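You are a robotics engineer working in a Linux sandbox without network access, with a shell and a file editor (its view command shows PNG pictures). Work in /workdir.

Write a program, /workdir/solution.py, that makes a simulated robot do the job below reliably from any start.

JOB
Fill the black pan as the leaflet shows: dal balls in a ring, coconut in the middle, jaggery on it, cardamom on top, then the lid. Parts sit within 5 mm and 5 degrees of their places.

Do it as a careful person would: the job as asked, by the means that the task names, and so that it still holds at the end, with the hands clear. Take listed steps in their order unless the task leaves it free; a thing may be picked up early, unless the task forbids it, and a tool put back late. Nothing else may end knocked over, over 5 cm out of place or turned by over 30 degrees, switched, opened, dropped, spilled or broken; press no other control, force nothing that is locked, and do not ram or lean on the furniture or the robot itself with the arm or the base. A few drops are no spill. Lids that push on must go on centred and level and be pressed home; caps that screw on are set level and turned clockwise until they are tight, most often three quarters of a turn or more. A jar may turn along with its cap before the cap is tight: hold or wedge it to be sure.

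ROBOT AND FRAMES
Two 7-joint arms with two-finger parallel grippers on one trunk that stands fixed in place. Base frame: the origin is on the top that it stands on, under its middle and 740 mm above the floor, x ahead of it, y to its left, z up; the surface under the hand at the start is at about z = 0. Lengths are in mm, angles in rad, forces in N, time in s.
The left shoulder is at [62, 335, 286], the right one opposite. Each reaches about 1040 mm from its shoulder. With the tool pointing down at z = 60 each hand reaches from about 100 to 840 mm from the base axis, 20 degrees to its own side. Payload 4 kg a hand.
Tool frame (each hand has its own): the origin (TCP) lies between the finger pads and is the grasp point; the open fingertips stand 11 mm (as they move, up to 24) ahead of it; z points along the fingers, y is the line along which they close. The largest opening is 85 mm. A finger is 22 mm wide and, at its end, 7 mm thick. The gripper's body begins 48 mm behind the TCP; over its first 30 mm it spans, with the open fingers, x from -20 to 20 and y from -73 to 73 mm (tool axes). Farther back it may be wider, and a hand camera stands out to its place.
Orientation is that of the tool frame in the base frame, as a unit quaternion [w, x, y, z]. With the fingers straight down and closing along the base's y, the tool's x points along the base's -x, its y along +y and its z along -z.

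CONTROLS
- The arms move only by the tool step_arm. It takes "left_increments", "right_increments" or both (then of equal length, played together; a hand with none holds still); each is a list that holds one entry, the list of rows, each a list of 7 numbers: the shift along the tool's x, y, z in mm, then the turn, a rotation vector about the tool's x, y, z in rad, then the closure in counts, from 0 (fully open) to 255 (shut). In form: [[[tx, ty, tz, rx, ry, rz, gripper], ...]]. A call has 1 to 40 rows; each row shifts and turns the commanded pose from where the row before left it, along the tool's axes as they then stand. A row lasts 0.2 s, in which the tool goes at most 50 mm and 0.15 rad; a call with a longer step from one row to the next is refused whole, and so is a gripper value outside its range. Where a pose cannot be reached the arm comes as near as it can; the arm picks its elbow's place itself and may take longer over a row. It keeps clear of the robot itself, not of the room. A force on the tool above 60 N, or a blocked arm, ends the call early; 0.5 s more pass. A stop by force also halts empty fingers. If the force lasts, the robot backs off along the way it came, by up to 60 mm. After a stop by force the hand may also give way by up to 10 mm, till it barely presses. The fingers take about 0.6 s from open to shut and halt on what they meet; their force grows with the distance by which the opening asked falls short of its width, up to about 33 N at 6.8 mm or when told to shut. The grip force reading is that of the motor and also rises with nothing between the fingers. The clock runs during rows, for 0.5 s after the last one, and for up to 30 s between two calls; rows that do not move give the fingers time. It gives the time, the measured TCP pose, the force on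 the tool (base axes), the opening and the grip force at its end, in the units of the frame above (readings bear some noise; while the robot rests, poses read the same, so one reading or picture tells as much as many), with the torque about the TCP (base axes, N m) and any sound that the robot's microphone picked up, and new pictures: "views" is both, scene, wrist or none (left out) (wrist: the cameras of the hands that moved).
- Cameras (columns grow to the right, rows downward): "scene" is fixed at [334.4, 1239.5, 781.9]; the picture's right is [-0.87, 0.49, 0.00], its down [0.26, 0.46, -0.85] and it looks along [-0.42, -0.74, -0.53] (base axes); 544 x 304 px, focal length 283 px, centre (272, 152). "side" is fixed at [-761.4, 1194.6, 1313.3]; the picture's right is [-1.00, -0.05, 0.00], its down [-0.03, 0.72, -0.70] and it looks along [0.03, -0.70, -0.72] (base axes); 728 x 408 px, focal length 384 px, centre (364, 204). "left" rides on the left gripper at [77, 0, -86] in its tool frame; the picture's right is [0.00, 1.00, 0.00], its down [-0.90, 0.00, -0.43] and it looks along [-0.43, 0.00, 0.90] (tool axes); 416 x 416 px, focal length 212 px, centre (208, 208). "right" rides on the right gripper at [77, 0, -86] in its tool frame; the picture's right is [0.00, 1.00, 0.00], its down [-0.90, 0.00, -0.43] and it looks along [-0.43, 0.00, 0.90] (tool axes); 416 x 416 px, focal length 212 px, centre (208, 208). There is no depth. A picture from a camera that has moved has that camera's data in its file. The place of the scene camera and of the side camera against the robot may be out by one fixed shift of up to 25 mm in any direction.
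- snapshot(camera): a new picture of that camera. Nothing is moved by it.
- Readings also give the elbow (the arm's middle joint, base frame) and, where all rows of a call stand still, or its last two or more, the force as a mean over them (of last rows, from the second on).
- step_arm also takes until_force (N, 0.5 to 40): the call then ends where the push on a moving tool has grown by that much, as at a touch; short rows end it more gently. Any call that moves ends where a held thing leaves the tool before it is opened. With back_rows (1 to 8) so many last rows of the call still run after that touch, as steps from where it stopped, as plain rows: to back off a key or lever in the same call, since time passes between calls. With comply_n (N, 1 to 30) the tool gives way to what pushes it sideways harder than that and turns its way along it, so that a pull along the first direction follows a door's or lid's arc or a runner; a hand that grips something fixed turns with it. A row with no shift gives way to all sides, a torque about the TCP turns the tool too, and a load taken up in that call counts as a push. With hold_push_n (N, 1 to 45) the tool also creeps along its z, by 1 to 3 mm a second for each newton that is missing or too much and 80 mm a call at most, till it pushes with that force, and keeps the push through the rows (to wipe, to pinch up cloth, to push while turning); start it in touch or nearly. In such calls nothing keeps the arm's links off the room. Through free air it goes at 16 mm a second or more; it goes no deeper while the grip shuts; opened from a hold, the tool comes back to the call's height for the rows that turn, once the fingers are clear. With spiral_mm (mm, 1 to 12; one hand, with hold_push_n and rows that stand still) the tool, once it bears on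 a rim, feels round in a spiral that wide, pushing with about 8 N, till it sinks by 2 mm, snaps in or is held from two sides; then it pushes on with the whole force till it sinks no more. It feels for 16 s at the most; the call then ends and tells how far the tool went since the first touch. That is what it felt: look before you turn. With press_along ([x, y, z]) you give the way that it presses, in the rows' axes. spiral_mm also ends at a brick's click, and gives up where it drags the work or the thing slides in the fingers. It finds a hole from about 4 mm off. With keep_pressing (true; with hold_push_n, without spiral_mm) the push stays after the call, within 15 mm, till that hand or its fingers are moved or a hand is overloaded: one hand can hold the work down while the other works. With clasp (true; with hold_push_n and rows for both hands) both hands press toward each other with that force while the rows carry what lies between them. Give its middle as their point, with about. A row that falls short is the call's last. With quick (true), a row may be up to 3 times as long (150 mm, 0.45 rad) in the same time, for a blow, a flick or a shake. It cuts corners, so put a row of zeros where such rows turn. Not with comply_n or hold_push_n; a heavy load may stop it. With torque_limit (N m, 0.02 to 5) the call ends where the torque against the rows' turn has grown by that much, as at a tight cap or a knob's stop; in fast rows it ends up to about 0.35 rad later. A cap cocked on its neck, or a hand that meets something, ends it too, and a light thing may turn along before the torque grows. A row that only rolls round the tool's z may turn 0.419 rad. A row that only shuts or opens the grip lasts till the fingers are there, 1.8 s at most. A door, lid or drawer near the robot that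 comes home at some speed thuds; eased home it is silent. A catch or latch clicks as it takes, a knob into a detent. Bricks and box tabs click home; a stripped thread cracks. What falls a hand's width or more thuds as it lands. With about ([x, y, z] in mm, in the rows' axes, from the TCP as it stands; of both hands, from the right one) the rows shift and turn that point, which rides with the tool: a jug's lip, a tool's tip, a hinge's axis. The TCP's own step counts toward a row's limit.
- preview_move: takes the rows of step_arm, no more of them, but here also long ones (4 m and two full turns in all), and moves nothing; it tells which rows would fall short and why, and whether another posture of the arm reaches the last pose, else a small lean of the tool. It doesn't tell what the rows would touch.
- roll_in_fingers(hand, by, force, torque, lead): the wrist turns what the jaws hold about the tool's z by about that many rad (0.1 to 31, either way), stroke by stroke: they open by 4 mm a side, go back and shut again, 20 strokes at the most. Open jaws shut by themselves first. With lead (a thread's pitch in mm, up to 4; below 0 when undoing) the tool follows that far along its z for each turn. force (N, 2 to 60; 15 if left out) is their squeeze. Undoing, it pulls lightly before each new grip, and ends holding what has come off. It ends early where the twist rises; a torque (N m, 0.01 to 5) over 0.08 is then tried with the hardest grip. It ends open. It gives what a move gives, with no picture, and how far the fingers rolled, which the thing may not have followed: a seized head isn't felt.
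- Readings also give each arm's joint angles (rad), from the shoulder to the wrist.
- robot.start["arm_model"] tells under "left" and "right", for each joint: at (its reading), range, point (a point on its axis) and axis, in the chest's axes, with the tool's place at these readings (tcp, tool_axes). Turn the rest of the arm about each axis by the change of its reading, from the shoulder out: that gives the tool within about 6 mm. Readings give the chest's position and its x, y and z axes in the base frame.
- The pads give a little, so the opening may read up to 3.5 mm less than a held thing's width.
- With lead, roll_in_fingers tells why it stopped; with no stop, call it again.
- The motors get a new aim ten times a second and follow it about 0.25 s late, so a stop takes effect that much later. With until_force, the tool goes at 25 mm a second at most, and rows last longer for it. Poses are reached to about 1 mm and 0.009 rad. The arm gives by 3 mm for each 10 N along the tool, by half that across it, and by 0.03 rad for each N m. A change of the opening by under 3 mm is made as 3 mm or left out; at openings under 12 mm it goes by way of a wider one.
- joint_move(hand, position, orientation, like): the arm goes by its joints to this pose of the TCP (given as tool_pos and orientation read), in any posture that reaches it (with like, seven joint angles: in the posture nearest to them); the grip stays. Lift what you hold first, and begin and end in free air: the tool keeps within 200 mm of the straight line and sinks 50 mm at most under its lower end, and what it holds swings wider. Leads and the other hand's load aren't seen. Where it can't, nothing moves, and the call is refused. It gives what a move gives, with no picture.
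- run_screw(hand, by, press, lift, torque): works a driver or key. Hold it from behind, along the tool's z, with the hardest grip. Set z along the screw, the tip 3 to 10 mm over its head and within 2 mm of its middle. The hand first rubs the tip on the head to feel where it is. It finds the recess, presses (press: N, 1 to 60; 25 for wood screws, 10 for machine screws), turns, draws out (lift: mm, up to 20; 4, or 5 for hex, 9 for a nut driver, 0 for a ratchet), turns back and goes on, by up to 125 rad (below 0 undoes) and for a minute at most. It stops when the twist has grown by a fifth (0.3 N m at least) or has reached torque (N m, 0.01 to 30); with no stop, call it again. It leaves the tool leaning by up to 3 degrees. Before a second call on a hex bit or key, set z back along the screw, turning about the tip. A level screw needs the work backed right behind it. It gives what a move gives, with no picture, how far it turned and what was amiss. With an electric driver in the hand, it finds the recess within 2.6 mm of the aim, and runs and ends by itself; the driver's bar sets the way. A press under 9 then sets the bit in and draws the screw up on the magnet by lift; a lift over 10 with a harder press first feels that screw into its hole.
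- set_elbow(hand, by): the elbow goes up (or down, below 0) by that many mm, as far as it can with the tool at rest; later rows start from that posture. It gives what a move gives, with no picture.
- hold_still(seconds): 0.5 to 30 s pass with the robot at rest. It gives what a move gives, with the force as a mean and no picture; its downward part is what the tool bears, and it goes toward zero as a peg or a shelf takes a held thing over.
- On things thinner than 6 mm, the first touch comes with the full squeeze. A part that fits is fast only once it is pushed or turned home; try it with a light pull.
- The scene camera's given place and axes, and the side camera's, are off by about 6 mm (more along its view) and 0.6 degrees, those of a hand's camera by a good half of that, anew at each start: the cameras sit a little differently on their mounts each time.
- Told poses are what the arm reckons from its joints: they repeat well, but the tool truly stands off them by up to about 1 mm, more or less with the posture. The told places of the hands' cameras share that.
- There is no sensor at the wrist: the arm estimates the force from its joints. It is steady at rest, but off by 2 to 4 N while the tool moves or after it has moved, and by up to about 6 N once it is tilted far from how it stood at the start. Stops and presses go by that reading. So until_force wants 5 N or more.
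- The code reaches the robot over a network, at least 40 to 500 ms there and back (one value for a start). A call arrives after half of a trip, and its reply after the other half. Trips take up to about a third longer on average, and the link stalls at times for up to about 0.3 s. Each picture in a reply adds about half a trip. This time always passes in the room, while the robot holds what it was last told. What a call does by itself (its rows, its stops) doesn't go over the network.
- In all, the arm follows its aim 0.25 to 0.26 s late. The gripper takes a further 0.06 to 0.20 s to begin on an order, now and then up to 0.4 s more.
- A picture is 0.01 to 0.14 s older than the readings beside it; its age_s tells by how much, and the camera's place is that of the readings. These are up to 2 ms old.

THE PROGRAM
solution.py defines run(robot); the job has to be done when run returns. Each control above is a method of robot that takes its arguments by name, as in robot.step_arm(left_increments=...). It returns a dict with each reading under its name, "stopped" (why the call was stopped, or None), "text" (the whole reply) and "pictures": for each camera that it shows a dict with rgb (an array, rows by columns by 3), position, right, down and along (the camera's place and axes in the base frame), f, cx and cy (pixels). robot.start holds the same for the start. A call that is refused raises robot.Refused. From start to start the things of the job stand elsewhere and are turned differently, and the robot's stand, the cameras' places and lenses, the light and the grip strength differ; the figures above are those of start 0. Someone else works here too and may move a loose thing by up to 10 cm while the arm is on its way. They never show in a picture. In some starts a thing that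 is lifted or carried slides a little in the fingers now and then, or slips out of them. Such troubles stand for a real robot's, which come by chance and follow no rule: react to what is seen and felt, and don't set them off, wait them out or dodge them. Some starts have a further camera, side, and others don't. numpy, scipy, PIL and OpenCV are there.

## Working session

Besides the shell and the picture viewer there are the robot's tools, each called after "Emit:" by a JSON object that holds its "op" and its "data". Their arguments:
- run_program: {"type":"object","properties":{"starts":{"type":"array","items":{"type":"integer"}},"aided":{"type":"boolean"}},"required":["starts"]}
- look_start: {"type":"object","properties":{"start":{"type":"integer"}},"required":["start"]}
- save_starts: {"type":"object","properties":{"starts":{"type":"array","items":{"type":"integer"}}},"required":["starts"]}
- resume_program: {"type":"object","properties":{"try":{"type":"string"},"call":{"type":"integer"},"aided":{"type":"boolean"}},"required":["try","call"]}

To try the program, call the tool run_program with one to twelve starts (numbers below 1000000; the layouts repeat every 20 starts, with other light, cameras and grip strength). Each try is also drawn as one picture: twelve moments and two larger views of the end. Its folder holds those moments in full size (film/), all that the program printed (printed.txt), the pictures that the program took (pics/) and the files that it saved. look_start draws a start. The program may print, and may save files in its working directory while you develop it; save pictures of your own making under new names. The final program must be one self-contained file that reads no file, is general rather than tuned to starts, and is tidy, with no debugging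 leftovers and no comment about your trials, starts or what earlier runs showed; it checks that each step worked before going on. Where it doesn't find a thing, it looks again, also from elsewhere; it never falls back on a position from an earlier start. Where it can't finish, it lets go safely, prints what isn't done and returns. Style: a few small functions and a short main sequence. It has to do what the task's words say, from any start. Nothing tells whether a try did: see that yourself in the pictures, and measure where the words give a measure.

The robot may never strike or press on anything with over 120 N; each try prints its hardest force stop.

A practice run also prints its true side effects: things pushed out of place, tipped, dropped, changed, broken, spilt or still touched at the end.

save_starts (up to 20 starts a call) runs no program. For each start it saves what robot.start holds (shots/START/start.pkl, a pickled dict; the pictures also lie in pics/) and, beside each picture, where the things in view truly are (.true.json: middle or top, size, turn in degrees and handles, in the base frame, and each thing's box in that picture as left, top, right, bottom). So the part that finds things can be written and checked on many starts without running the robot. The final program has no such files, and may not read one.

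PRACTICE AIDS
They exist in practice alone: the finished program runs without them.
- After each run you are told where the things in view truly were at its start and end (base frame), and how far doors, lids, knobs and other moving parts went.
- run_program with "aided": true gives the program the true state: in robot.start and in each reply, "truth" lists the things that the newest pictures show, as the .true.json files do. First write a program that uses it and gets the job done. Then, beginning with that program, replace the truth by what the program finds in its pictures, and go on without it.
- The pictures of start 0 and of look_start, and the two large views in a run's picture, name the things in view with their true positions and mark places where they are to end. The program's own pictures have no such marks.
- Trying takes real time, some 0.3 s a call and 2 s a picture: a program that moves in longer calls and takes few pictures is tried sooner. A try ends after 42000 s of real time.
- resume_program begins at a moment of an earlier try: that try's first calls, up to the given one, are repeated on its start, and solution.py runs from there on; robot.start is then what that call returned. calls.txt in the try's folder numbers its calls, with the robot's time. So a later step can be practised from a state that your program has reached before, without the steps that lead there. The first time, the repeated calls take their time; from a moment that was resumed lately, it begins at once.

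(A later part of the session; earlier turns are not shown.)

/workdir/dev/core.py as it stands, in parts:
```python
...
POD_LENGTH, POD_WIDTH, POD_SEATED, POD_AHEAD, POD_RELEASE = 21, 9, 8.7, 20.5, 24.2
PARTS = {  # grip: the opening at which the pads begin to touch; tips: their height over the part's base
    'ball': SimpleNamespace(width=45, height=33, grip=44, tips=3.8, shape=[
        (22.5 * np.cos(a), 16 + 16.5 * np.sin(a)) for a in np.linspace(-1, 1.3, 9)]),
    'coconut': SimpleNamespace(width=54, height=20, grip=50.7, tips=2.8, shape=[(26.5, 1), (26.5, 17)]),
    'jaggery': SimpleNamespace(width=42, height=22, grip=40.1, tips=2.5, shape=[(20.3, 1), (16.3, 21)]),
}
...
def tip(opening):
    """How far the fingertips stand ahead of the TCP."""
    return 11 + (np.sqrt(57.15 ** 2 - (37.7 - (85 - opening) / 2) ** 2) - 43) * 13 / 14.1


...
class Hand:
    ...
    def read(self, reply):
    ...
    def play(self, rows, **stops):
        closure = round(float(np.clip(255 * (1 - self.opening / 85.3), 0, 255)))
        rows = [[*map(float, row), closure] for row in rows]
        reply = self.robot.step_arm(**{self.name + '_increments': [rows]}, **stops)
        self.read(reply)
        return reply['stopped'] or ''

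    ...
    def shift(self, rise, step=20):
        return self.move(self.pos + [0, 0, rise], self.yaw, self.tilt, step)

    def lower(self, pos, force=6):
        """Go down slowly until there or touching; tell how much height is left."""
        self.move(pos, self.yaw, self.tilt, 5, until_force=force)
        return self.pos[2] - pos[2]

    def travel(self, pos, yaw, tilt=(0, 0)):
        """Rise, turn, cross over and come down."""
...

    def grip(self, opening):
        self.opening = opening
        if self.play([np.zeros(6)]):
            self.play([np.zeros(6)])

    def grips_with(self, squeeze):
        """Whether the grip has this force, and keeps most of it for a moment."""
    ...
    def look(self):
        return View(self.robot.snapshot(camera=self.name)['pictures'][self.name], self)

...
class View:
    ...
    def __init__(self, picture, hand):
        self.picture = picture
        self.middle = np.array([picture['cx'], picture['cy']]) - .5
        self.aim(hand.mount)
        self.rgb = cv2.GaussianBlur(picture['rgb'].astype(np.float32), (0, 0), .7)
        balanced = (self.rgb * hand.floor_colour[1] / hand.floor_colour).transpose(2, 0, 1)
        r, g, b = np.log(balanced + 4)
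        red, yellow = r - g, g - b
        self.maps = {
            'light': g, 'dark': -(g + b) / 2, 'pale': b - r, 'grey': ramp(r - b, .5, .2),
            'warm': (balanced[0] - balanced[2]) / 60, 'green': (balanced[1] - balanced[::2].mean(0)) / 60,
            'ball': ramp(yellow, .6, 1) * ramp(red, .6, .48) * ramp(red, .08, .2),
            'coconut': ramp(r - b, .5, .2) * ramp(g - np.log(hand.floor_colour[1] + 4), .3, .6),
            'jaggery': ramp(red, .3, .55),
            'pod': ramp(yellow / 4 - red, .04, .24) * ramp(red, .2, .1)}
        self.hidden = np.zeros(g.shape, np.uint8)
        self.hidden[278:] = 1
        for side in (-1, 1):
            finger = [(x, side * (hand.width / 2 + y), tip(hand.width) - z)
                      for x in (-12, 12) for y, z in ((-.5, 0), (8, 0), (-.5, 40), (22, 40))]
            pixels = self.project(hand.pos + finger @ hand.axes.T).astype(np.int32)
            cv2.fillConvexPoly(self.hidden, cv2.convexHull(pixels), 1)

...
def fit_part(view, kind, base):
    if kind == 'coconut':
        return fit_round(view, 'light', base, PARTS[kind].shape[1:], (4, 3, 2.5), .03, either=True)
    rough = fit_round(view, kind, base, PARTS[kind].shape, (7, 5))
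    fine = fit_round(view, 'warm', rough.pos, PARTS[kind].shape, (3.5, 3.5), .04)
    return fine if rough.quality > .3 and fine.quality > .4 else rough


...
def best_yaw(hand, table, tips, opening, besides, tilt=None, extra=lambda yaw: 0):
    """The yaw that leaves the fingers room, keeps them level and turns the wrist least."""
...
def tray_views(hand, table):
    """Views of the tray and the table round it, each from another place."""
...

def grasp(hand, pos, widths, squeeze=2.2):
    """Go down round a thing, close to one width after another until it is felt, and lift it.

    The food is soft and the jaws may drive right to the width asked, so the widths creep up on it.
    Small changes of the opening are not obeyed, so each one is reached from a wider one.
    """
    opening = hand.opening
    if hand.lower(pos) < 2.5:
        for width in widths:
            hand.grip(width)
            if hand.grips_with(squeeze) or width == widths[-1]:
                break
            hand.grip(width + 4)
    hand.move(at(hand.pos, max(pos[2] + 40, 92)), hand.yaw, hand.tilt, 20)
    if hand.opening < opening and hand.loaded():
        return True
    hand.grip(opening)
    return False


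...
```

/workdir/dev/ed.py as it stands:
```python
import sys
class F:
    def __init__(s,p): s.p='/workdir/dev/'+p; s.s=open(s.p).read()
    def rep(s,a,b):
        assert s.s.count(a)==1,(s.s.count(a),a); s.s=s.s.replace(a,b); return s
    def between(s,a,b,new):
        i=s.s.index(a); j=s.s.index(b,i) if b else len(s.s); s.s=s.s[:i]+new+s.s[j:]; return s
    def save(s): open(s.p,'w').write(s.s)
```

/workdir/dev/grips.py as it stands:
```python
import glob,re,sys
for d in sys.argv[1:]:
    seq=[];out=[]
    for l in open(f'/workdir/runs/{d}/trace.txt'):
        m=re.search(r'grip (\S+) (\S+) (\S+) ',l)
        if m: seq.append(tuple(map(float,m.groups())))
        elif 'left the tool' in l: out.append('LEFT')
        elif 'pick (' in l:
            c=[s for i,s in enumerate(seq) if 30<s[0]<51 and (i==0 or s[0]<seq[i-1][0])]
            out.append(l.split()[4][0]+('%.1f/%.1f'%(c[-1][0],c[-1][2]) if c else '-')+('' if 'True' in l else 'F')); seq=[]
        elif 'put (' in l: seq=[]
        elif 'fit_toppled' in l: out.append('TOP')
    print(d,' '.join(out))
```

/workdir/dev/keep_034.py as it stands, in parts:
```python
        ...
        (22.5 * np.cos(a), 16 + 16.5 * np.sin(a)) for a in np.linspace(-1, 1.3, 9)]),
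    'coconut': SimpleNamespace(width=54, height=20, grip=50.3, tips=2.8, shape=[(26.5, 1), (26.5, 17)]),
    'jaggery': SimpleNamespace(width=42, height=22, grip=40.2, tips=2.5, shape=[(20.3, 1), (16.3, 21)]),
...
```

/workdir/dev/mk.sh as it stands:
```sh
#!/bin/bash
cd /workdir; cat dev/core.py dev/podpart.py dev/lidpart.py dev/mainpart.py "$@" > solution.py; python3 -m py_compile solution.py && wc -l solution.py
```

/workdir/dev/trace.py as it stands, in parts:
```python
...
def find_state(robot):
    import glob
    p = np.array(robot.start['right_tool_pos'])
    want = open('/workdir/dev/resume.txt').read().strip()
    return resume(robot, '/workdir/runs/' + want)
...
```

```bash
cd /workdir && cat dev/podpart.py dev/lidpart.py dev/mainpart.py
```

```text
# ---------------------------------------------------------------- the cardamom

def pod_from_above(hand, table, xy):
    """The cardamom near this point, measured with the camera right over it."""
    in_pan = apart(xy, table.pan) < 120
    view = hand.look_at(xy, 100 if in_pan else 145, hand.bearing(xy) + hand.side * rad(70), 0)
    for _ in range(2):
        pod = fit_pod(view, xy, place_of(table, 8)[2] if apart(xy, table.pan) < 18 else floor_at(table, xy))
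        if pod is None:
            break
        xy = pod.pos
    return pod


def locate_pod(hand, table, pan_view):
    for view in chain([pan_view], tray_views(hand, table)):
        pod = find_pod(view, table)
        if pod and (pod := pod_from_above(hand, table, pod.pos)):
            return pod
    return None


def plan_pinch(hands, table, pod, failed):
    """The best way to pinch the cardamom with room for the hand; a turn of 0 takes it across its waist."""
    points, plans = obstacles(table, pod.pos), []
    points = points[apart(points, pod.pos) < 130]
    spine = pod.pos[:2] + np.linspace(-9, 9, 7)[:, None, None] * unit(pod.axis)
    leaning = apart(points, spine).min(initial=99) < 4
    along_walls = table.tray.yaw - pod.axis + np.arange(4) * PI / 2
    for hand, turn in product(hands, np.r_[rad(np.arange(0, 360, 15)), along_walls]):
        yaw = hand.wound(pod.axis + turn, pod.pos)
        if abs(hand.twist(yaw, pod.pos) - PI) > rad(168) or apart(pod.pos, hand.shoulder) > LONGEST_REACH:
            continue
        axes = hand.leaned(pod.pos + [0, 0, 25], frame(yaw))
        opening = np.hypot(POD_LENGTH * np.sin(turn), POD_WIDTH * np.cos(turn)) + 8
        slant = abs(axes[2, :2]) @ [11, opening / 2]
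        for shift, rise in product((0, 3, -3, 5.5, -5.5, 8, -8), (0, TRAY_WALL - TRAY_FLOOR, 13) if leaning else [0]):
            tips = pod.pos + at(shift * unit(yaw), rise + slant + (.7 if rise or pod.pos[2] > 10 else -.8))
            gap = room(points, tips + [0, 0, 5], axes, opening)
            cost = (2 * rise + 4 * slant + .6 * abs(shift) + 6 * abs(np.sin(turn)) + 6 * abs(np.sin(2 * turn))
                    + 3 * (hand.side > 0) + 5 * max(3.5 - gap, 0) + abs(hand.twist(yaw, tips) - rad(100)) / 5)
            cost += sum(20 for old in failed if old.hand is hand and norm(old.tips - tips) < 12
                        and abs(wrap(old.yaw - yaw, 0, PI)) < rad(25))
            square = not leaning and abs(np.sin(turn)) < .01 and shift == rise == 0 and slant < .8
            plans.append(SimpleNamespace(hand=hand, tips=tips, pos=tips - axes[:, 2] * tip(POD_WIDTH), yaw=yaw,
                                         tilt=tilt_of(axes, yaw), opening=opening, square=square, cost=cost))
    if not plans:
        raise Trouble('the cardamom lies out of reach')
    return min(plans, key=lambda plan: plan.cost)


def pinch(hand, pos, yaw, tilt, opening):
    hand.other.park()
    hand.opening = opening
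    hand.travel(at(pos, max(pos[2] + 30, 115)), yaw, tilt)
    return grasp(hand, pos, [width for width in (15, 5.5) if width < opening - 6]) and hand.width > 6.5


def view_end_on(right, table):
    """Show the held cardamom to the other camera: the picture, and the place and axes of its cross-section."""
    left, holding, viewing = right.other, (-PI / 2, (0, rad(43))), (PI / 2, (0, rad(47)))
    arrived = right.travel(at(from_tray(table, (60, 30)), 150), *holding)
    middle, across = right.pos + POD_AHEAD * right.axes[:, 2], right.axes.T[[2, 1]]
    place, back = middle - frame(*viewing) @ [77, 0, -36], frame(*viewing) @ [0, 0, -90]
    arrived = arrived and left.travel(place + back, *viewing) and left.move(place, *viewing, step=25)
    view = left.look() if arrived else None
    if 'say' in globals(): say('   held', str(truth()))
    left.move(left.pos + back, left.yaw, left.tilt)
    left.park()
    right.move(right.pos)
    return view, middle, across


def ridge_side(right, table):
    """0 if the held cardamom's flat belly is down; else the finger that its ridge points to; None if unseen."""
    view, middle, across = view_end_on(right, table)
    if view is None:
        return None
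    around = grid(*[np.arange(-12, 12.1, .2)] * 2)
    section = around[cv2.GaussianBlur(np.nan_to_num(view.sample('pod', middle + around @ across)), (0, 0), 3) > .45]
    if not 25 < len(section) * .2 ** 2 < 75:
        return None
    depths, sideways = np.arange(1, 9, .1), np.arange(-2.2, 2.3, .2)
    profile = np.nan_to_num(view.sample('dark', middle + (np.median(section, 0) + grid(depths, sideways)) @ across))
    bend, slope, _ = np.polyfit(sideways, depths[(profile[:-6] - profile[6:]).argmax(0)], 2)
    if 'say' in globals(): say('ridge', -slope, -bend, len(section) / 25, right.width)
    return 0 if abs(slope) < .14 and abs(bend) < .1 else -np.sign(slope)


def roll_over(right, table, side):
    """Pass the cardamom to the left hand, which takes it by its ends and pitches it back onto its belly."""
    left, spot = right.other, free_spot(table)
    yaw = left.bearing(spot) + rad(45)
    set_aside(right, table, POD_RELEASE, yaw + PI - side * PI / 2)
    right.park()
    pod = pod_from_above(left, table, spot)
    if pod is None:
        return
    yaw, tilt = wrap(pod.axis + PI / 2, yaw, PI), (0, rad(-20))
    axes = frame(yaw, tilt)
    pads, low_corner = axes @ [7.5, 0, tip(POD_LENGTH)], axes @ [11, 0, tip(POD_LENGTH)]
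    pos = pod.pos - at(pads, low_corner[2] + .8)
    if pinch(left, pos, yaw, tilt, POD_LENGTH + 8):
        tip_over(left, table, axes.T @ (pod.pos + [0, 0, 3] - pos), 17, rad(66))


def put_pod(hand, table):
    """Lay the held cardamom on the jaggery; tell whether it was still held when let go."""
    for _ in range(3):
        jaggery = [pos for kind, pos in table.in_pan if kind == 'jaggery']
        target = at(np.mean([place_of(table, 8)] + jaggery, 0), place_of(table, 8)[2] + tip(POD_WIDTH) + 1.5)
        hand.travel(target + [0, 0, 25], hand.wound(table.handle + POD_TURN, target, PI))
        if pan_stands_still(hand, table):
            break
    held = hand.loaded() and hand.lower(target) < 3
    hand.grip(15)
    hand.shift(30, 10)
    return held


def garnish(left, right, table):
    """Bring the cardamom upright onto the jaggery, checking all that lies under it each time."""
    upright, failed, regrips = False, [], 0
    for attempt in range(24):
        left.park()
        pod = locate_pod(right, table, fill(right, table))
        table.step = 8
        if pod is None:
            continue
        upright = upright and apart(pod.pos, table.pan) < 10
        turn = abs(wrap(pod.axis - table.handle - POD_TURN, 0, PI))
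        if upright and apart(pod.pos, table.pan) < NEAR and turn < rad(min(2.5 + attempt / 5, 4.5)):
            return
        plan = plan_pinch([right, left], table, pod, failed)
        if not pinch(plan.hand, plan.pos, plan.yaw, plan.tilt, plan.opening):
            failed.append(plan)
            continue
        askew = plan.hand.width > POD_SEATED and regrips < 2 and not upright
        if askew or not (plan.square and plan.hand is right):
            regrips += plan.square
            set_aside(plan.hand, table, POD_RELEASE)
            continue
        side, regrips = 0 if upright else ridge_side(right, table), 0
        if side == 0:
            upright = put_pod(right, table)
        elif side is None:
            set_aside(right, table, POD_RELEASE)
        else:
            roll_over(right, table, side)
    raise Trouble('the cardamom could not be brought to its place')


# ---------------------------------------------------------------- the lid

def pan_under_lid(view, table):
    """The pan's middle, from the ring of balls seen through the glass."""
    balls = np.array([pos[:2] for pos in find_parts(view, 'ball', table) if apart(pos, table.pan) < 190]).reshape(-1, 2)
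    ring = np.array([place_of(table, step)[:2] for step in range(6)])
    shifts = (balls[:, None] - ring).reshape(-1, 2)
    agreeing = [shifts[apart(shifts, shift) < 6] for shift in sorted(shifts, key=norm)]
    best = max(agreeing, key=len, default=[])
    return table.pan + best.mean(0) if len(best) >= 3 else table.pan


def locate_lid(hand, table):
    for shift, height in (((0, 290), 200), ((40, 200), 280), ((40, 400), 280), ((-100, 290), 280)):
        xy = table.pan + shift
        pos = find_lid(hand.look_at(xy, height, hand.bearing(xy) + rad(50)))
        if pos is not None:
            return pos
    return None


def lid_on_pan(hand, table):
    """The lid's outline if it lies on the pan, well or badly."""
    view = hand.look_at(table.pan, 190, hand.wound(table.handle - rad(80), table.pan, PI))
    shifted = pan_under_lid(view, table)
    if apart(shifted, table.pan) > 2.5:
        table.pan = shifted
    fit = fit_round(view, 'pale', at(table.pan, LID_SEAT), LID_RIM, (16, 8, 4), .05)
    return fit if fit.quality > .35 and abs(fit.grown) < 12 else None


def carry_lid(hand, table, base):
    """Take the lid by its knob, centre it over the pan and let it down until it bears."""
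    yaw = (hand.bearing(base) + hand.bearing(table.pan)) / 2 + rad(70)
    hand.opening = 70
    hand.travel(base + [0, 0, KNOB_GRIP + 42], yaw)
    fit = fit_round(hand.look(), 'pale', base, LID_RIM, least=.05)
    if fit.quality < .25 or apart(fit.pos, base) > 8:
        return
    if hand.lower(fit.pos + [0, 0, KNOB_GRIP]) < 8:
        hand.grip(0)
    hand.move(at(hand.pos, LID_SEAT + KNOB_GRIP + 35), yaw, step=20)
    if hand.width > 20 and hand.holding:
        hand.move(at(table.pan, hand.pos[2]), yaw, step=25)
        view = hand.look()
        shifted = pan_under_lid(view, table)
        if apart(shifted, table.pan) > 4:
            table.pan = shifted
        held = fit_round(view, 'pale', hand.pos - [0, 0, KNOB_GRIP], LID_RIM, least=.05)
        aim = table.pan + ((hand.pos - held.pos)[:2] if held.quality > .25 else 0)
        hand.move(at(aim, LID_SEAT + KNOB_GRIP + 18), yaw, step=15)
        hand.lower(at(aim, LID_SEAT + KNOB_GRIP - 1))
    hand.grip(70)
    hand.move(at(hand.pos, 190), yaw, step=20)


def cover(hand, table):
    fit = None
    for _ in range(6):
        base = fit.pos if fit else locate_lid(hand, table)
        if base is not None:
            carry_lid(hand, table, base)
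        fit = lid_on_pan(hand, table)
        if fit and apart(fit.pos, table.pan) < NEAR and abs(fit.grown) < 2:
            return
    raise Trouble('the lid could not be seated')


# ---------------------------------------------------------------- the job

def prepare(left, right, table):
    for hand in (left, right):
        hand.move(at(hand.pos, 340), 0)
    for hand in (left, right):
        hand.move(np.array([440, 420 * hand.side, 340.]), 0)
        hand.swivel(rad(70))
    calibrate(left, table)
    left.park()
    calibrate(right, table)
    locate_tray(right, table)
    right.home[1] = table.tray.pos[1] - 280


def withdraw(hand):
    """Set down whatever is still held, and take the hand clear of the work."""
    if hand.holding:
        hand.lower(at(hand.pos, 25))
        hand.grip(min(hand.width + 10, 85))
    hand.park()


def run(robot):
    left, right = Hand(robot, 'left'), Hand(robot, 'right')
    left.other, right.other = right, left
    table = SimpleNamespace(pan=np.array([400., 40]), handle=PI / 4, tray=None, loose=[], in_pan=[], strays=[],
                            taken=Counter(), step=0)
    try:
        prepare(left, right, table)
        garnish(left, right, table)
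        table.step = 9
        right.park()
        cover(left, table)
    except (Trouble, robot.Refused) as reason:
        print(f'Not done: {", ".join(STEPS[table.step:])} ({reason}).')
    for hand in sorted((left, right), key=lambda hand: not hand.holding):
        withdraw(hand)
```

```bash
cd /workdir && sed -n 796,820p dev/core.py; cat dev/trace.py; cat dev/sum.sh; cat dev/tail_j.py; ls runs | tail -30
```

```text
    tries, slips, step = [0] * 8, [0] * 8, None
    while True:
        view = survey_pan(hand, table)
        step = next((other for other in range(8)
                     if miss(table, other) > (NEAR if other == step and tries[step] < 3 else NEAR_ENOUGH)), None)
        if step is None:
            return view
        table.step, kind = step, STEPS[step]
        tries[step] += 1
        if tries[step] > 10:
            raise Trouble(f'the {kind} could not be brought to its place')
        if table.strays and tries[step] % 3 and set_upright(hand, table, *table.strays[0]):
            continue
        base = choose_part(hand, table, step)
        if base is None:
            continue
        if kind == 'jaggery' and tries[step] > 1 and base[2] < 10 and set_upright(hand, table, kind, base[:2]):
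            continue
        if pick(hand, table, kind, base, min(2.2 + .3 * slips[step], 3.1)):
            table.taken[kind] += 1
            put(hand, table, step, base)
        else:
            slips[step] += 1


# ---- development tracing
import functools, pickle, os
np.set_printoptions(precision=1, suppress=True, linewidth=220)
OUT = open('trace.txt', 'w', buffering=1); DEPTH = [0]; CALLS = [0]
def fmt(v):
    if isinstance(v, Hand): return v.name[0].upper()
    if isinstance(v, View): return 'view'
    if isinstance(v, SimpleNamespace):
        return 'T' if hasattr(v, 'strays') else '<' + ' '.join(f'{k}={fmt(x)}' for k, x in vars(v).items() if k != 'points') + '>'
    if isinstance(v, (float, np.floating)): return f'{v:.2f}'
    if isinstance(v, (list, tuple)): return '(' + ' '.join(map(fmt, v))[:400] + ')'
    return str(v)[:80].replace('\n', ' ')
def say(*a): print(CALLS[0], ' ' * DEPTH[0], *map(fmt, a), file=OUT)
def traced(f):
    @functools.wraps(f)
    def g(*a, **k):
        DEPTH[0] += 1
        try: r = f(*a, **k)
        finally: DEPTH[0] -= 1
        if f.__name__ != 'survey_pan': say(f.__name__, [x for x in a if not isinstance(x, (View, list)) and np.size(x) < 4 and not (f.__name__ == 'plan_pinch' and isinstance(x, SimpleNamespace))], '->', r)
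        if f.__name__ in ('pod_from_above',) and 'truth' in LAST[0]: say('   truth', str(truth()))
        if f.__name__ == 'survey_pan':
            t = a[1]; say('   pan', t.pan, np.degrees(t.handle), 'off', np.array([min(99, miss(t, s)) for s in range(8)]), t.strays or '')
            pickle.dump((t, [(h.mount, h.floor_colour, h.yaw, h.opening) for h in HANDS], CALLS[0]), open(f'state{CALLS[0]}.pkl', 'wb'))
        return r
    return g
for _n in 'solve_mount survey_pan choose_part pick put lid_on_pan pan_under_lid locate_lid carry_lid pod_from_above plan_pinch ridge_side roll_over put_pod set_aside tip_over fit_toppled'.split():
    if _n in globals() and _n != 'fit_part': globals()[_n] = traced(globals()[_n])
HANDS = []
_init, _play, _move, _grip, _look = Hand.__init__, Hand.play, Hand.move, Hand.grip, Hand.look
def __init(s, *a): _init(s, *a); HANDS.append(s)
def _wrapcall(robot, name):
    f = getattr(robot, name)
    def g(**k):
        try: r = f(**k)
        except robot.Refused as e: say('REFUSED', name, str(e)[:80], str(e)[80:160]); raise
        CALLS[0] += 1; g.last = LAST[0] = r
        if 0: say('REACH', [l[50:200] for l in r['text'].split('\n') if 'out of reach' in l][0][-75:], HANDS[0].pos, HANDS[1].pos)
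        if name == 'set_elbow': say('elbow', k['hand'][0], J3.get(k['hand']), r[k['hand'] + '_joint angles'][2])
        if name == 'joint_move' and (np.abs(np.array(r[k['hand'] + '_joint angles']) - k['like']).max() > .35): say('swivel', k['hand'][0], np.array(k['like']), np.array(r[k['hand'] + '_joint angles']))
        if 'right_elbow' in r and r['right_elbow'][1] < HANDS[1].home[1] - 45 and CALLS[0] > 9: say('ELBOW OUT', np.array(r['right_elbow']))
        for h in ('left', 'right'): J3[h] = r[h + '_joint angles'][2] if h + '_joint angles' in r else J3.get(h)
        tr = r.get('truth') or []
        for t in tr: SEEN[t['name']] = t
        b = [t for t in tr if 'dal ball' in t['name']]
        if len(b) == 6: SEEN['balls'] = b
        if r.get('stopped'): say('STOP', r['stopped'][15:85])
        return r
    return g
SEEN = {}; LAST = [None]; J3 = {}
def __move(s, pos, *a, **k):
    r = _move(s, pos, *a, **k)
    if not r: say('short', s, pos, s.pos - pos, str(k))
    return r
def __grip(s, w): _grip(s, w); say('grip', w, s.width, LAST[0][s.name + '_gripper_force'], s.pos, round(np.degrees(s.yaw)), 'j3', LAST[0][s.name + '_joint angles'][2])
Hand.__init__, Hand.move, Hand.grip = __init, __move, __grip
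_run = run
def run(robot):
    R = SimpleNamespace(start=robot.start, Refused=robot.Refused, **{n: _wrapcall(robot, n) for n in ('step_arm', 'snapshot', 'joint_move', 'set_elbow')})
    (globals().get('dev_run') or _run)(R)
    if 'black puran pan' in SEEN and 'balls' in SEEN:
        p = SEEN['black puran pan']; h = rad(p['yaw'] + 135); c = np.array(p['centre'][:2]) - 49.5 * unit(h)
        ring = c + 69 * unit(h - rad(15) + np.arange(6) * PI / 3)
        B = np.array([b['centre'] for b in SEEN['balls']])
        o = 'balls ' + ' '.join('%.1f' % apart(B, q).min() for q in ring) + ' z%d t%d' % (B[:, 2].max(), max(b['tilt'] for b in SEEN['balls']))
        for n in ('coconut cake', 'jaggery block', 'large cardamom', 'glass lid'):
            t = SEEN.get(n)
            if t: o += ' | %s %.1f z%d t%d' % (n.split()[n[0] in 'lg'][:3], apart(t['centre'], c), t['centre'][2], t['tilt']) + (' y%d' % wrap(t['yaw'] - p['yaw'], 0, 180) if n[0] in 'lg' else '')
        print('SCORE', o, file=OUT)

def resume(robot, path):
    left, right = Hand(robot, 'left'), Hand(robot, 'right')
    left.other, right.other = right, left
    table, hands, CALLS[0] = pickle.load(open(path, 'rb'))
    if table.tray: right.home[1] = table.tray.pos[1] - 280
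    for h, s in zip((left, right), hands): h.mount, h.floor_colour, h.yaw, h.opening = s
    if not hasattr(table, 'taken'): table.taken = Counter(k for k, _ in table.in_pan)
    return left, right, table
def find_state(robot):
    import glob
    p = np.array(robot.start['right_tool_pos'])
    want = open('/workdir/dev/resume.txt').read().strip()
    return resume(robot, '/workdir/runs/' + want)
def truth(name='cardamom'):
    t = [t for t in LAST[0].get('truth', []) if name in t['name']]
    return (t[0]['centre'], t[0]['yaw'], t[0]['tilt']) if t else None
#!/bin/bash
cd /workdir/runs; for d in $1_*; do python3 ../dev/grips.py $d; grep -h SCORE $d/trace.txt | sed 's/ z22 t0//; s/ z15 t0//; s/ z36 t0//; s/ z51 t0//; s/ z76 t0//; s/SCORE//'; grep -E "ELBOW|REFUSED|blocked|limit" $d/trace.txt | head -3 | cut -c1-120; done


def dev_run(robot):
    left, right, table = find_state(robot)
    h = right
    next(tray_views(h, table))
    balls = [p for k, p in table.loose if k == 'ball']
    C = lambda w: round(255 * (1 - w / 85.3))
    Z = [0.] * 6; E = lambda s: [.05 * s, 0, 0, 0, 0, 0]
    def call(rows):
        r = robot.step_arm(right_increments=[rows]); h.read(r); return r
    styles = {
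        'plain': lambda w: [Z + [C(w)]],
        'moving': lambda w: [E(1) + [C(w)], E(-1) + [C(w)], E(1) + [C(w)], E(-1) + [C(w)]],
        'long': lambda w: [Z + [C(w)]] * 8,
        'ramp3': lambda w: [E(1) + [C(w + 6.8)], E(-1) + [C(w + 3.4)], E(1) + [C(w)], E(-1) + [C(w)]],
        'ramp1': lambda w: [E((-1) ** k) + [C(w + 9 - k)] for k in range(10)],
        'ramp.3': lambda w: [E((-1) ** k) + [C(w) - 27 + k] for k in range(28)]}
    for base, (name, style) in zip(balls, styles.items()):
        part = PARTS['ball']; h.opening = 54
        yaw = best_yaw(h, table, base + [0, 0, part.tips], 54, base)
        h.travel(base + [0, 0, 85], yaw)
        base = fit_part(h.look(), 'ball', base).pos
        h.lower(base + [0, 0, part.tips + tip(part.grip)])
        out = []
        for k in range(18):
            t0 = LAST[0]['time']; r = call(style(43.2)); dt = r['time'] - t0
            s = '%.1f/%.1f' % (h.width, h.squeeze) + ('(%.1f)' % dt if name == 'plain' else '')
            if k < 3: call([Z + [C(43.2)]]); s += '>%.1f/%.1f' % (h.width, h.squeeze)
            out.append(s)
            call([Z + [C(54)]])
        print(name, ' '.join(out))
        h.shift(60)
021_start13
021_start14
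022_start33
022_start34
023_start14
024_start33
024_start36
025_start36
026_start36
027_start36
028_start10
028_start2
029_start10
030_start10
030_start13
031_start1
031_start16
031_start18
031_start4
032_start1
033_start1
034_start1
034_start17
034_start3
034_start7
035_start14
035_start17
035_start19
035_start7
036_start1
```

```bash
cd /workdir && cat > dev/tail_k.py <<'EOF'


def dev_run(robot):
    left, right, table = find_state(robot)
    h = right
    next(tray_views(h, table))
    balls = [p for k, p in table.loose if k == 'ball']
    C = lambda w: round(255 * (1 - w / 85.3))
    Z = [0.] * 6; E = lambda s: [.05 * s, 0, 0, 0, 0, 0]
    def call(rows):
        r = robot.step_arm(right_increments=[rows]); h.read(r); return r
    styles = {
        'ramp3': lambda w: [E(1) + [C(w + 7)], E(-1) + [C(w + 3.5)], E(1) + [C(w)], E(-1) + [C(w)]],
        'rampZ': lambda w: [Z + [C(w + 7)], Z + [C(w + 3.5)], Z + [C(w)], Z + [C(w)], Z + [C(w)]],
        'long': lambda w: [Z + [C(w)]] * 6}
    res = {}
    for base in balls:
        part = PARTS['ball']; h.opening = 54
        yaw = best_yaw(h, table, base + [0, 0, part.tips], 54, base)
        h.travel(base + [0, 0, 85], yaw)
        base = fit_part(h.look(), 'ball', base).pos
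        h.lower(base + [0, 0, part.tips + tip(part.grip)])
        out = {}
        for k in range(45):
            name = list(styles)[k % 3]
            call(styles[name](43.5))
            out.setdefault(name, []).append('%.1f/%.1f' % (h.width, h.squeeze))
            call([Z + [C(54)]])
        for name in out: print(name, ' '.join(out[name]))
        h.shift(60)
    for name in styles:
        o = []
        for k in range(20):
            call(styles[name](43.5)); o.append('%.1f' % h.width); call([Z + [C(54)]])
        print('air', name, ' '.join(o))
EOF
dev/mk.sh dev/trace.py dev/tail_k.py
```

```text
1201 solution.py
```

Emit:
{"op": "resume_program", "data": {"try": "031_start1", "call": 73, "aided": true}}

```text
start 1: the program ran to its end; ended at 1375 s after 690 calls; force stops 0; side effects: none; picture: runs/037_start1/film.png
truly, at the start (base frame, mm): black puran pan middle [405.0, 175.0, 25.0], turned -90.0 degrees; dal ball middle [283.0, -60.0, 21.0], turned 90.0 degrees; dal ball middle [283.0, -135.0, 21.0], turned 140.0 degrees; dal ball middle [358.0, -60.0, 21.0], turned -170.0 degrees; dal ball middle [358.0, -135.0, 21.0], turned -120.0 degrees; dal ball middle [433.0, -60.0, 21.0], turned -70.0 degrees; dal ball middle [433.0, -135.0, 21.0], turned -20.0 degrees; coconut cake middle [423.0, -235.0, 14.0], turned 90.0 degrees; jaggery block middle [336.0, -212.0, 15.0], turned 90.0 degrees; large cardamom middle [475.0, -248.0, 16.0], turned 98.0 degrees; glass lid middle [359.0, 431.0, 34.0], turned -90.0 degrees; ingredient tray middle [358.0, -160.0, 9.0], turned -90.0 degrees; puran leaflet middle [645.0, 11.0, 133.0], turned -90.0 degrees; orange t-shirt middle [377.0, -468.0, 36.0], its own corners (two of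 the hem, then the upper outer ends) [[373.0, -389.0, 5.0], [381.0, -461.0, 5.0], [279.0, -517.0, 5.0], [454.0, -413.0, 5.0]], the middle of its top edge [355.0, -552.0, 9.0], 21% lying open; washing basket middle [368.0, -465.0, 40.0], turned -180.0 degrees
truly, at the end (base frame, mm): black puran pan middle [327.0, 193.0, 25.0], turned -89.0 degrees; dal ball middle [283.0, -60.0, 21.0], turned 88.0 degrees; dal ball middle [283.0, -136.0, 21.0], turned 141.0 degrees; dal ball middle [358.0, -62.0, 21.0], turned -168.0 degrees; dal ball middle [358.0, -136.0, 21.0], turned -120.0 degrees; dal ball middle [435.0, -62.0, 21.0], turned -68.0 degrees; dal ball middle [434.0, -135.0, 21.0], turned -21.0 degrees; coconut cake middle [423.0, -235.0, 14.0], turned 90.0 degrees; jaggery block middle [336.0, -212.0, 15.0], turned 90.0 degrees; glass lid middle [359.0, 431.0, 34.0], turned -90.0 degrees; ingredient tray middle [358.0, -160.0, 9.0], turned -90.0 degrees; puran leaflet middle [645.0, 11.0, 133.0], turned -90.0 degrees; red napkin middle [393.0, 679.0, 15.0], its own corners [[360.0, 650.0, 1.0], [303.0, 709.0, 7.0], [362.0, 740.0, 3.0], [485.0, 583.0, 1.0]], 33% lying open; orange t-shirt middle [377.0, -468.0, 36.0], its own corners (two of the hem, then the upper outer ends) [[373.0, -389.0, 5.0], [381.0, -461.0, 5.0], [279.0, -517.0, 5.0], [454.0, -413.0, 5.0]], the middle of its top edge [355.0, -552.0, 9.0], 21% lying open; washing basket middle [368.0, -465.0, 40.0], turned -180.0 degrees
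.4/1.5 44.4/2.0 44.4/1.3 44.4/1.7 44.0/1.7 44.4/1.4 44.0/2.4
ramp3 44.4/1.1 44.4/0.8 44.4/0.6 43.2/5.0 44.0/2.3 44.0/2.0 44.4/1.2 44.4/0.9 44.4/1.5 44.4/1.5 44.4/1.0 43.2/5.2 44.0/1.7 44.0/2.1 43.2/5.1
rampZ 44.4/0.6 44.4/1.1 44.4/1.1 44.0/2.0 44.4/1.2 43.2/5.1 44.0/1.7 44.4/0.9 44.4/1.7 44.4/0.7 44.0/1.9 44.4/1.6 44.4/1.7 43.2/4.9 44.4/1.3
long 44.0/1.9 44.0/1.6 44.0/2.0 44.4/1.6 43.2/5.0 44.4/2.0 44.4/1.0 44.0/1.9 43.2/5.6 44.0/2.2 44.4/2.1 43.2/5.1 44.4/0.8 44.4/1.2 44.4/0.6
ramp3 44.4/1.8 44.4/0.8 44.4/1.4 44.4/1.6 44.4/1.3 44.4/1.2 44.4/1.4 44.4/1.2 44.4/1.1 44.0/1.8 44.0/1.6 44.4/0.9 44.4/1.3 44.4/1.2 44.0/1.8
rampZ 44.0/1.8 43.2/4.8 44.4/1.3 44.4/1.2 44.4/0.8 44.4/0.9 44.4/1.0 44.4/0.7 44.4/1.1 44.4/1.4 44.4/1.4 44.0/1.8 44.4/0.6 44.4/1.0 44.4/0.8
long 44.4/1.5 44.0/1.7 44.0/1.8 43.6/4.3 44.0/1.9 44.0/1.7 44.0/1.4 44.0/2.3 44.4/1.0 44.4/0.7 43.2/4.8 44.4/1.9 44.0/1.6 44.0/2.0 44.0/2.3
ramp3 44.0/0.8 44.0/1.8 44.4/0.7 44.0/0.8 44.0/1.8 44.0/0.2 44.0/0.6 44.0/1.0 44.4/0.6 44.0/1.0 43.6/1.6 44.0/1.0 44.0/1.3 44.0/1.1 44.0/0.9
rampZ 44.0/1.0 44.0/1.3 44.0/1.4 44.0/1.1 44.0/1.3 44.4/0.4 44.0/1.1 44.0/1.1 44.0/1.8 44.0/0.5 44.0/1.2 44.0/0.1 44.0/0.6 44.0/1.5 44.0/0.5
long 44.0/0.2 44.0/0.0 44.0/1.2 44.4/0.8 44.0/0.7 44.0/2.2 44.0/0.6 44.0/0.5 44.0/0.7 44.0/0.5 44.0/0.5 43.6/1.7 44.0/0.6 44.0/1.0 43.6/1.7
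ramp3 44.4/1.6 44.4/1.3 44.0/2.0 44.0/2.1 44.0/2.8 44.0/2.2 44.0/2.6 43.6/5.3 44.0/2.1 44.4/2.0 44.0/2.6 44.4/1.7 43.6/4.8 44.0/1.5 43.6/5.3
rampZ 44.4/1.1 44.4/2.3 44.4/1.6 44.4/1.7 44.0/2.3 44.4/1.5 44.0/2.3 44.4/1.5 44.4/1.5 44.4/0.9 44.0/2.4 44.4/0.9 44.4/1.6 43.6/4.6 44.4/1.3
long 44.0/1.6 44.4/0.7 44.4/0.7 44.4/0.9 44.4/1.4 44.4/1.4 44.4/1.3 44.4/0.8 43.6/4.4 44.0/1.8 44.4/1.1 44.0/1.8 44.4/1.6 44.4/1.7 44.4/1.5
ramp3 44.4/0.9 44.0/1.5 44.0/1.2 44.4/1.1 44.0/1.3 44.0/2.2 44.4/0.9 44.4/0.9 44.4/0.7 44.4/0.6 44.0/2.0 44.0/0.9 44.0/0.9 44.0/1.8 44.4/0.4
rampZ 44.4/1.0 44.4/0.3 44.0/1.4 44.0/2.1 44.0/1.0 44.0/2.0 44.4/0.7 44.0/1.8 44.0/1.2 44.4/0.5 44.0/0.9 44.4/0.2 44.4/1.2 44.0/1.1 44.0/1.6
long 44.0/2.2 44.0/1.6 43.2/5.3 44.0/1.2 44.4/1.3 44.0/0.7 44.0/1.5 44.0/0.6 44.0/1.1 44.4/0.5 44.4/1.0 44.0/1.5 44.4/1.0 44.4/0.8 44.0/0.9
air ramp3 43.6 43.2 43.2 43.2 43.2 43.6 43.2 43.2 43.2 43.6 43.2 43.2 43.2 44.0 44.0 44.0 43.6 44.0 44.0 43.6
air rampZ 43.6 43.6 43.6 44.0 44.0 43.6 43.6 43.6 43.6 43.6 43.6 43.6 43.6 43.2 43.2 43.2 43.2 43.2 44.0 43.2
air long 43.2 43.2 43.2 43.2 43.2 43.2 43.2 43.2 43.2 43.2 43.2 43.2 43.2 43.2 43.2 43.2 43.2 43.2 43.2 43.2
```

```bash
cd /workdir && cat runs/037_start1/printed.txt | head -4 && python3 - <<'EOF'
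import re, numpy as np
d={}
for l in open('/workdir/runs/037_start1/printed.txt'):
    p=l.split()
    if p and p[0] in ('ramp3','rampZ','long'):
        d.setdefault(p[0],[]).extend(float(x.split('/')[1]) for x in p[1:])
for k,v in d.items():
    v=np.array(v); print(k,len(v),np.percentile(v,[0,10,25,50,75,90,100]),(v>4).sum(),(v>7).sum())
EOF
cat dev/grips.py
```

```text
ramp3 44.0/1.9 44.0/1.8 44.4/1.5 44.4/1.5 44.0/1.8 44.4/0.8 44.4/1.3 43.6/5.5 44.4/1.0 44.4/1.2 43.6/5.0 44.4/0.9 44.4/1.5 44.4/1.3 44.4/1.7
rampZ 44.4/1.4 44.4/1.3 43.6/4.6 44.0/1.9 44.4/1.5 44.4/0.2 44.4/1.2 44.4/1.8 44.0/2.0 44.0/1.9 44.4/1.6 44.0/1.9 44.4/1.1 44.4/1.6 44.4/0.9
long 44.4/1.1 44.0/1.7 44.4/1.2 44.4/2.0 43.2/5.6 43.6/4.6 44.4/0.9 44.4/1.2 44.4/1.5 44.4/2.0 44.4/1.3 44.4/1.7 44.0/1.7 44.4/1.4 44.0/2.4
ramp3 44.4/1.1 44.4/0.8 44.4/0.6 43.2/5.0 44.0/2.3 44.0/2.0 44.4/1.2 44.4/0.9 44.4/1.5 44.4/1.5 44.4/1.0 43.2/5.2 44.0/1.7 44.0/2.1 43.2/5.1
ramp3 90 [0.2  0.8  1.   1.4  1.8  2.62 5.5 ] 8 0
rampZ 90 [0.1  0.6  1.   1.3  1.7  2.12 5.1 ] 5 0
long 90 [0.    0.6   0.925 1.5   1.9   2.59  5.6  ] 9 0
import glob,re,sys
for d in sys.argv[1:]:
    seq=[];out=[]
    for l in open(f'/workdir/runs/{d}/trace.txt'):
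        m=re.search(r'grip (\S+) (\S+) (\S+) ',l)
        if m: seq.append(tuple(map(float,m.groups())))
        elif 'left the tool' in l: out.append('LEFT')
        elif 'pick (' in l:
            c=[s for i,s in enumerate(seq) if 30<s[0]<51 and (i==0 or s[0]<seq[i-1][0])]
            out.append(l.split()[4][0]+('%.1f/%.1f'%(c[-1][0],c[-1][2]) if c else '-')+('' if 'True' in l else 'F')); seq=[]
        elif 'put (' in l: seq=[]
        elif 'fit_toppled' in l: out.append('TOP')
    print(d,' '.join(out))
```

```bash
cd /workdir && cat > /tmp/e.py <<'EOF'
import sys; sys.path.insert(0,'/workdir/dev')
from ed import F
f=F('core.py')
f.rep("# grip: the opening at which the pads begin to touch;","# grip: the opening at which the pads press lightly;")
f.rep("grip=44, tips","grip=43.5, tips").rep("grip=50.7,","grip=50.3,").rep("grip=40.1,","grip=39.8,")
f.rep("""    def grip(self, opening):
        self.opening = opening
        if self.play([np.zeros(6)]):
            self.play([np.zeros(6)])
""","""    def grip(self, opening):
        \"\"\"Set the opening, and give the fingers time to settle.\"\"\"
        self.opening = opening
        if self.play([np.zeros(6)] * 6):
            self.play([np.zeros(6)] * 6)
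""")
f.rep("def grasp(hand, pos, widths, squeeze=2.2):","def grasp(hand, pos, widths, squeeze=2.):")
f.rep("            hand.grip(width + 4)\n","            hand.grip(min(width + 10, opening))\n")
f.rep("min(2.2 + .3 * slips[step], 3.1)","min(1.3 + .4 * slips[step], 2.5)")
f.rep(""", 'green': (balanced[1] - balanced[::2].mean(0)) / 60,""",",")
f.save()
EOF
python3 /tmp/e.py && grep -n "'green'" dev/*part.py dev/core.py; grep -n "'warm':" dev/core.py; dev/mk.sh dev/trace.py
```

```text
258:            'warm': (balanced[0] - balanced[2]) / 60,
1167 solution.py
```

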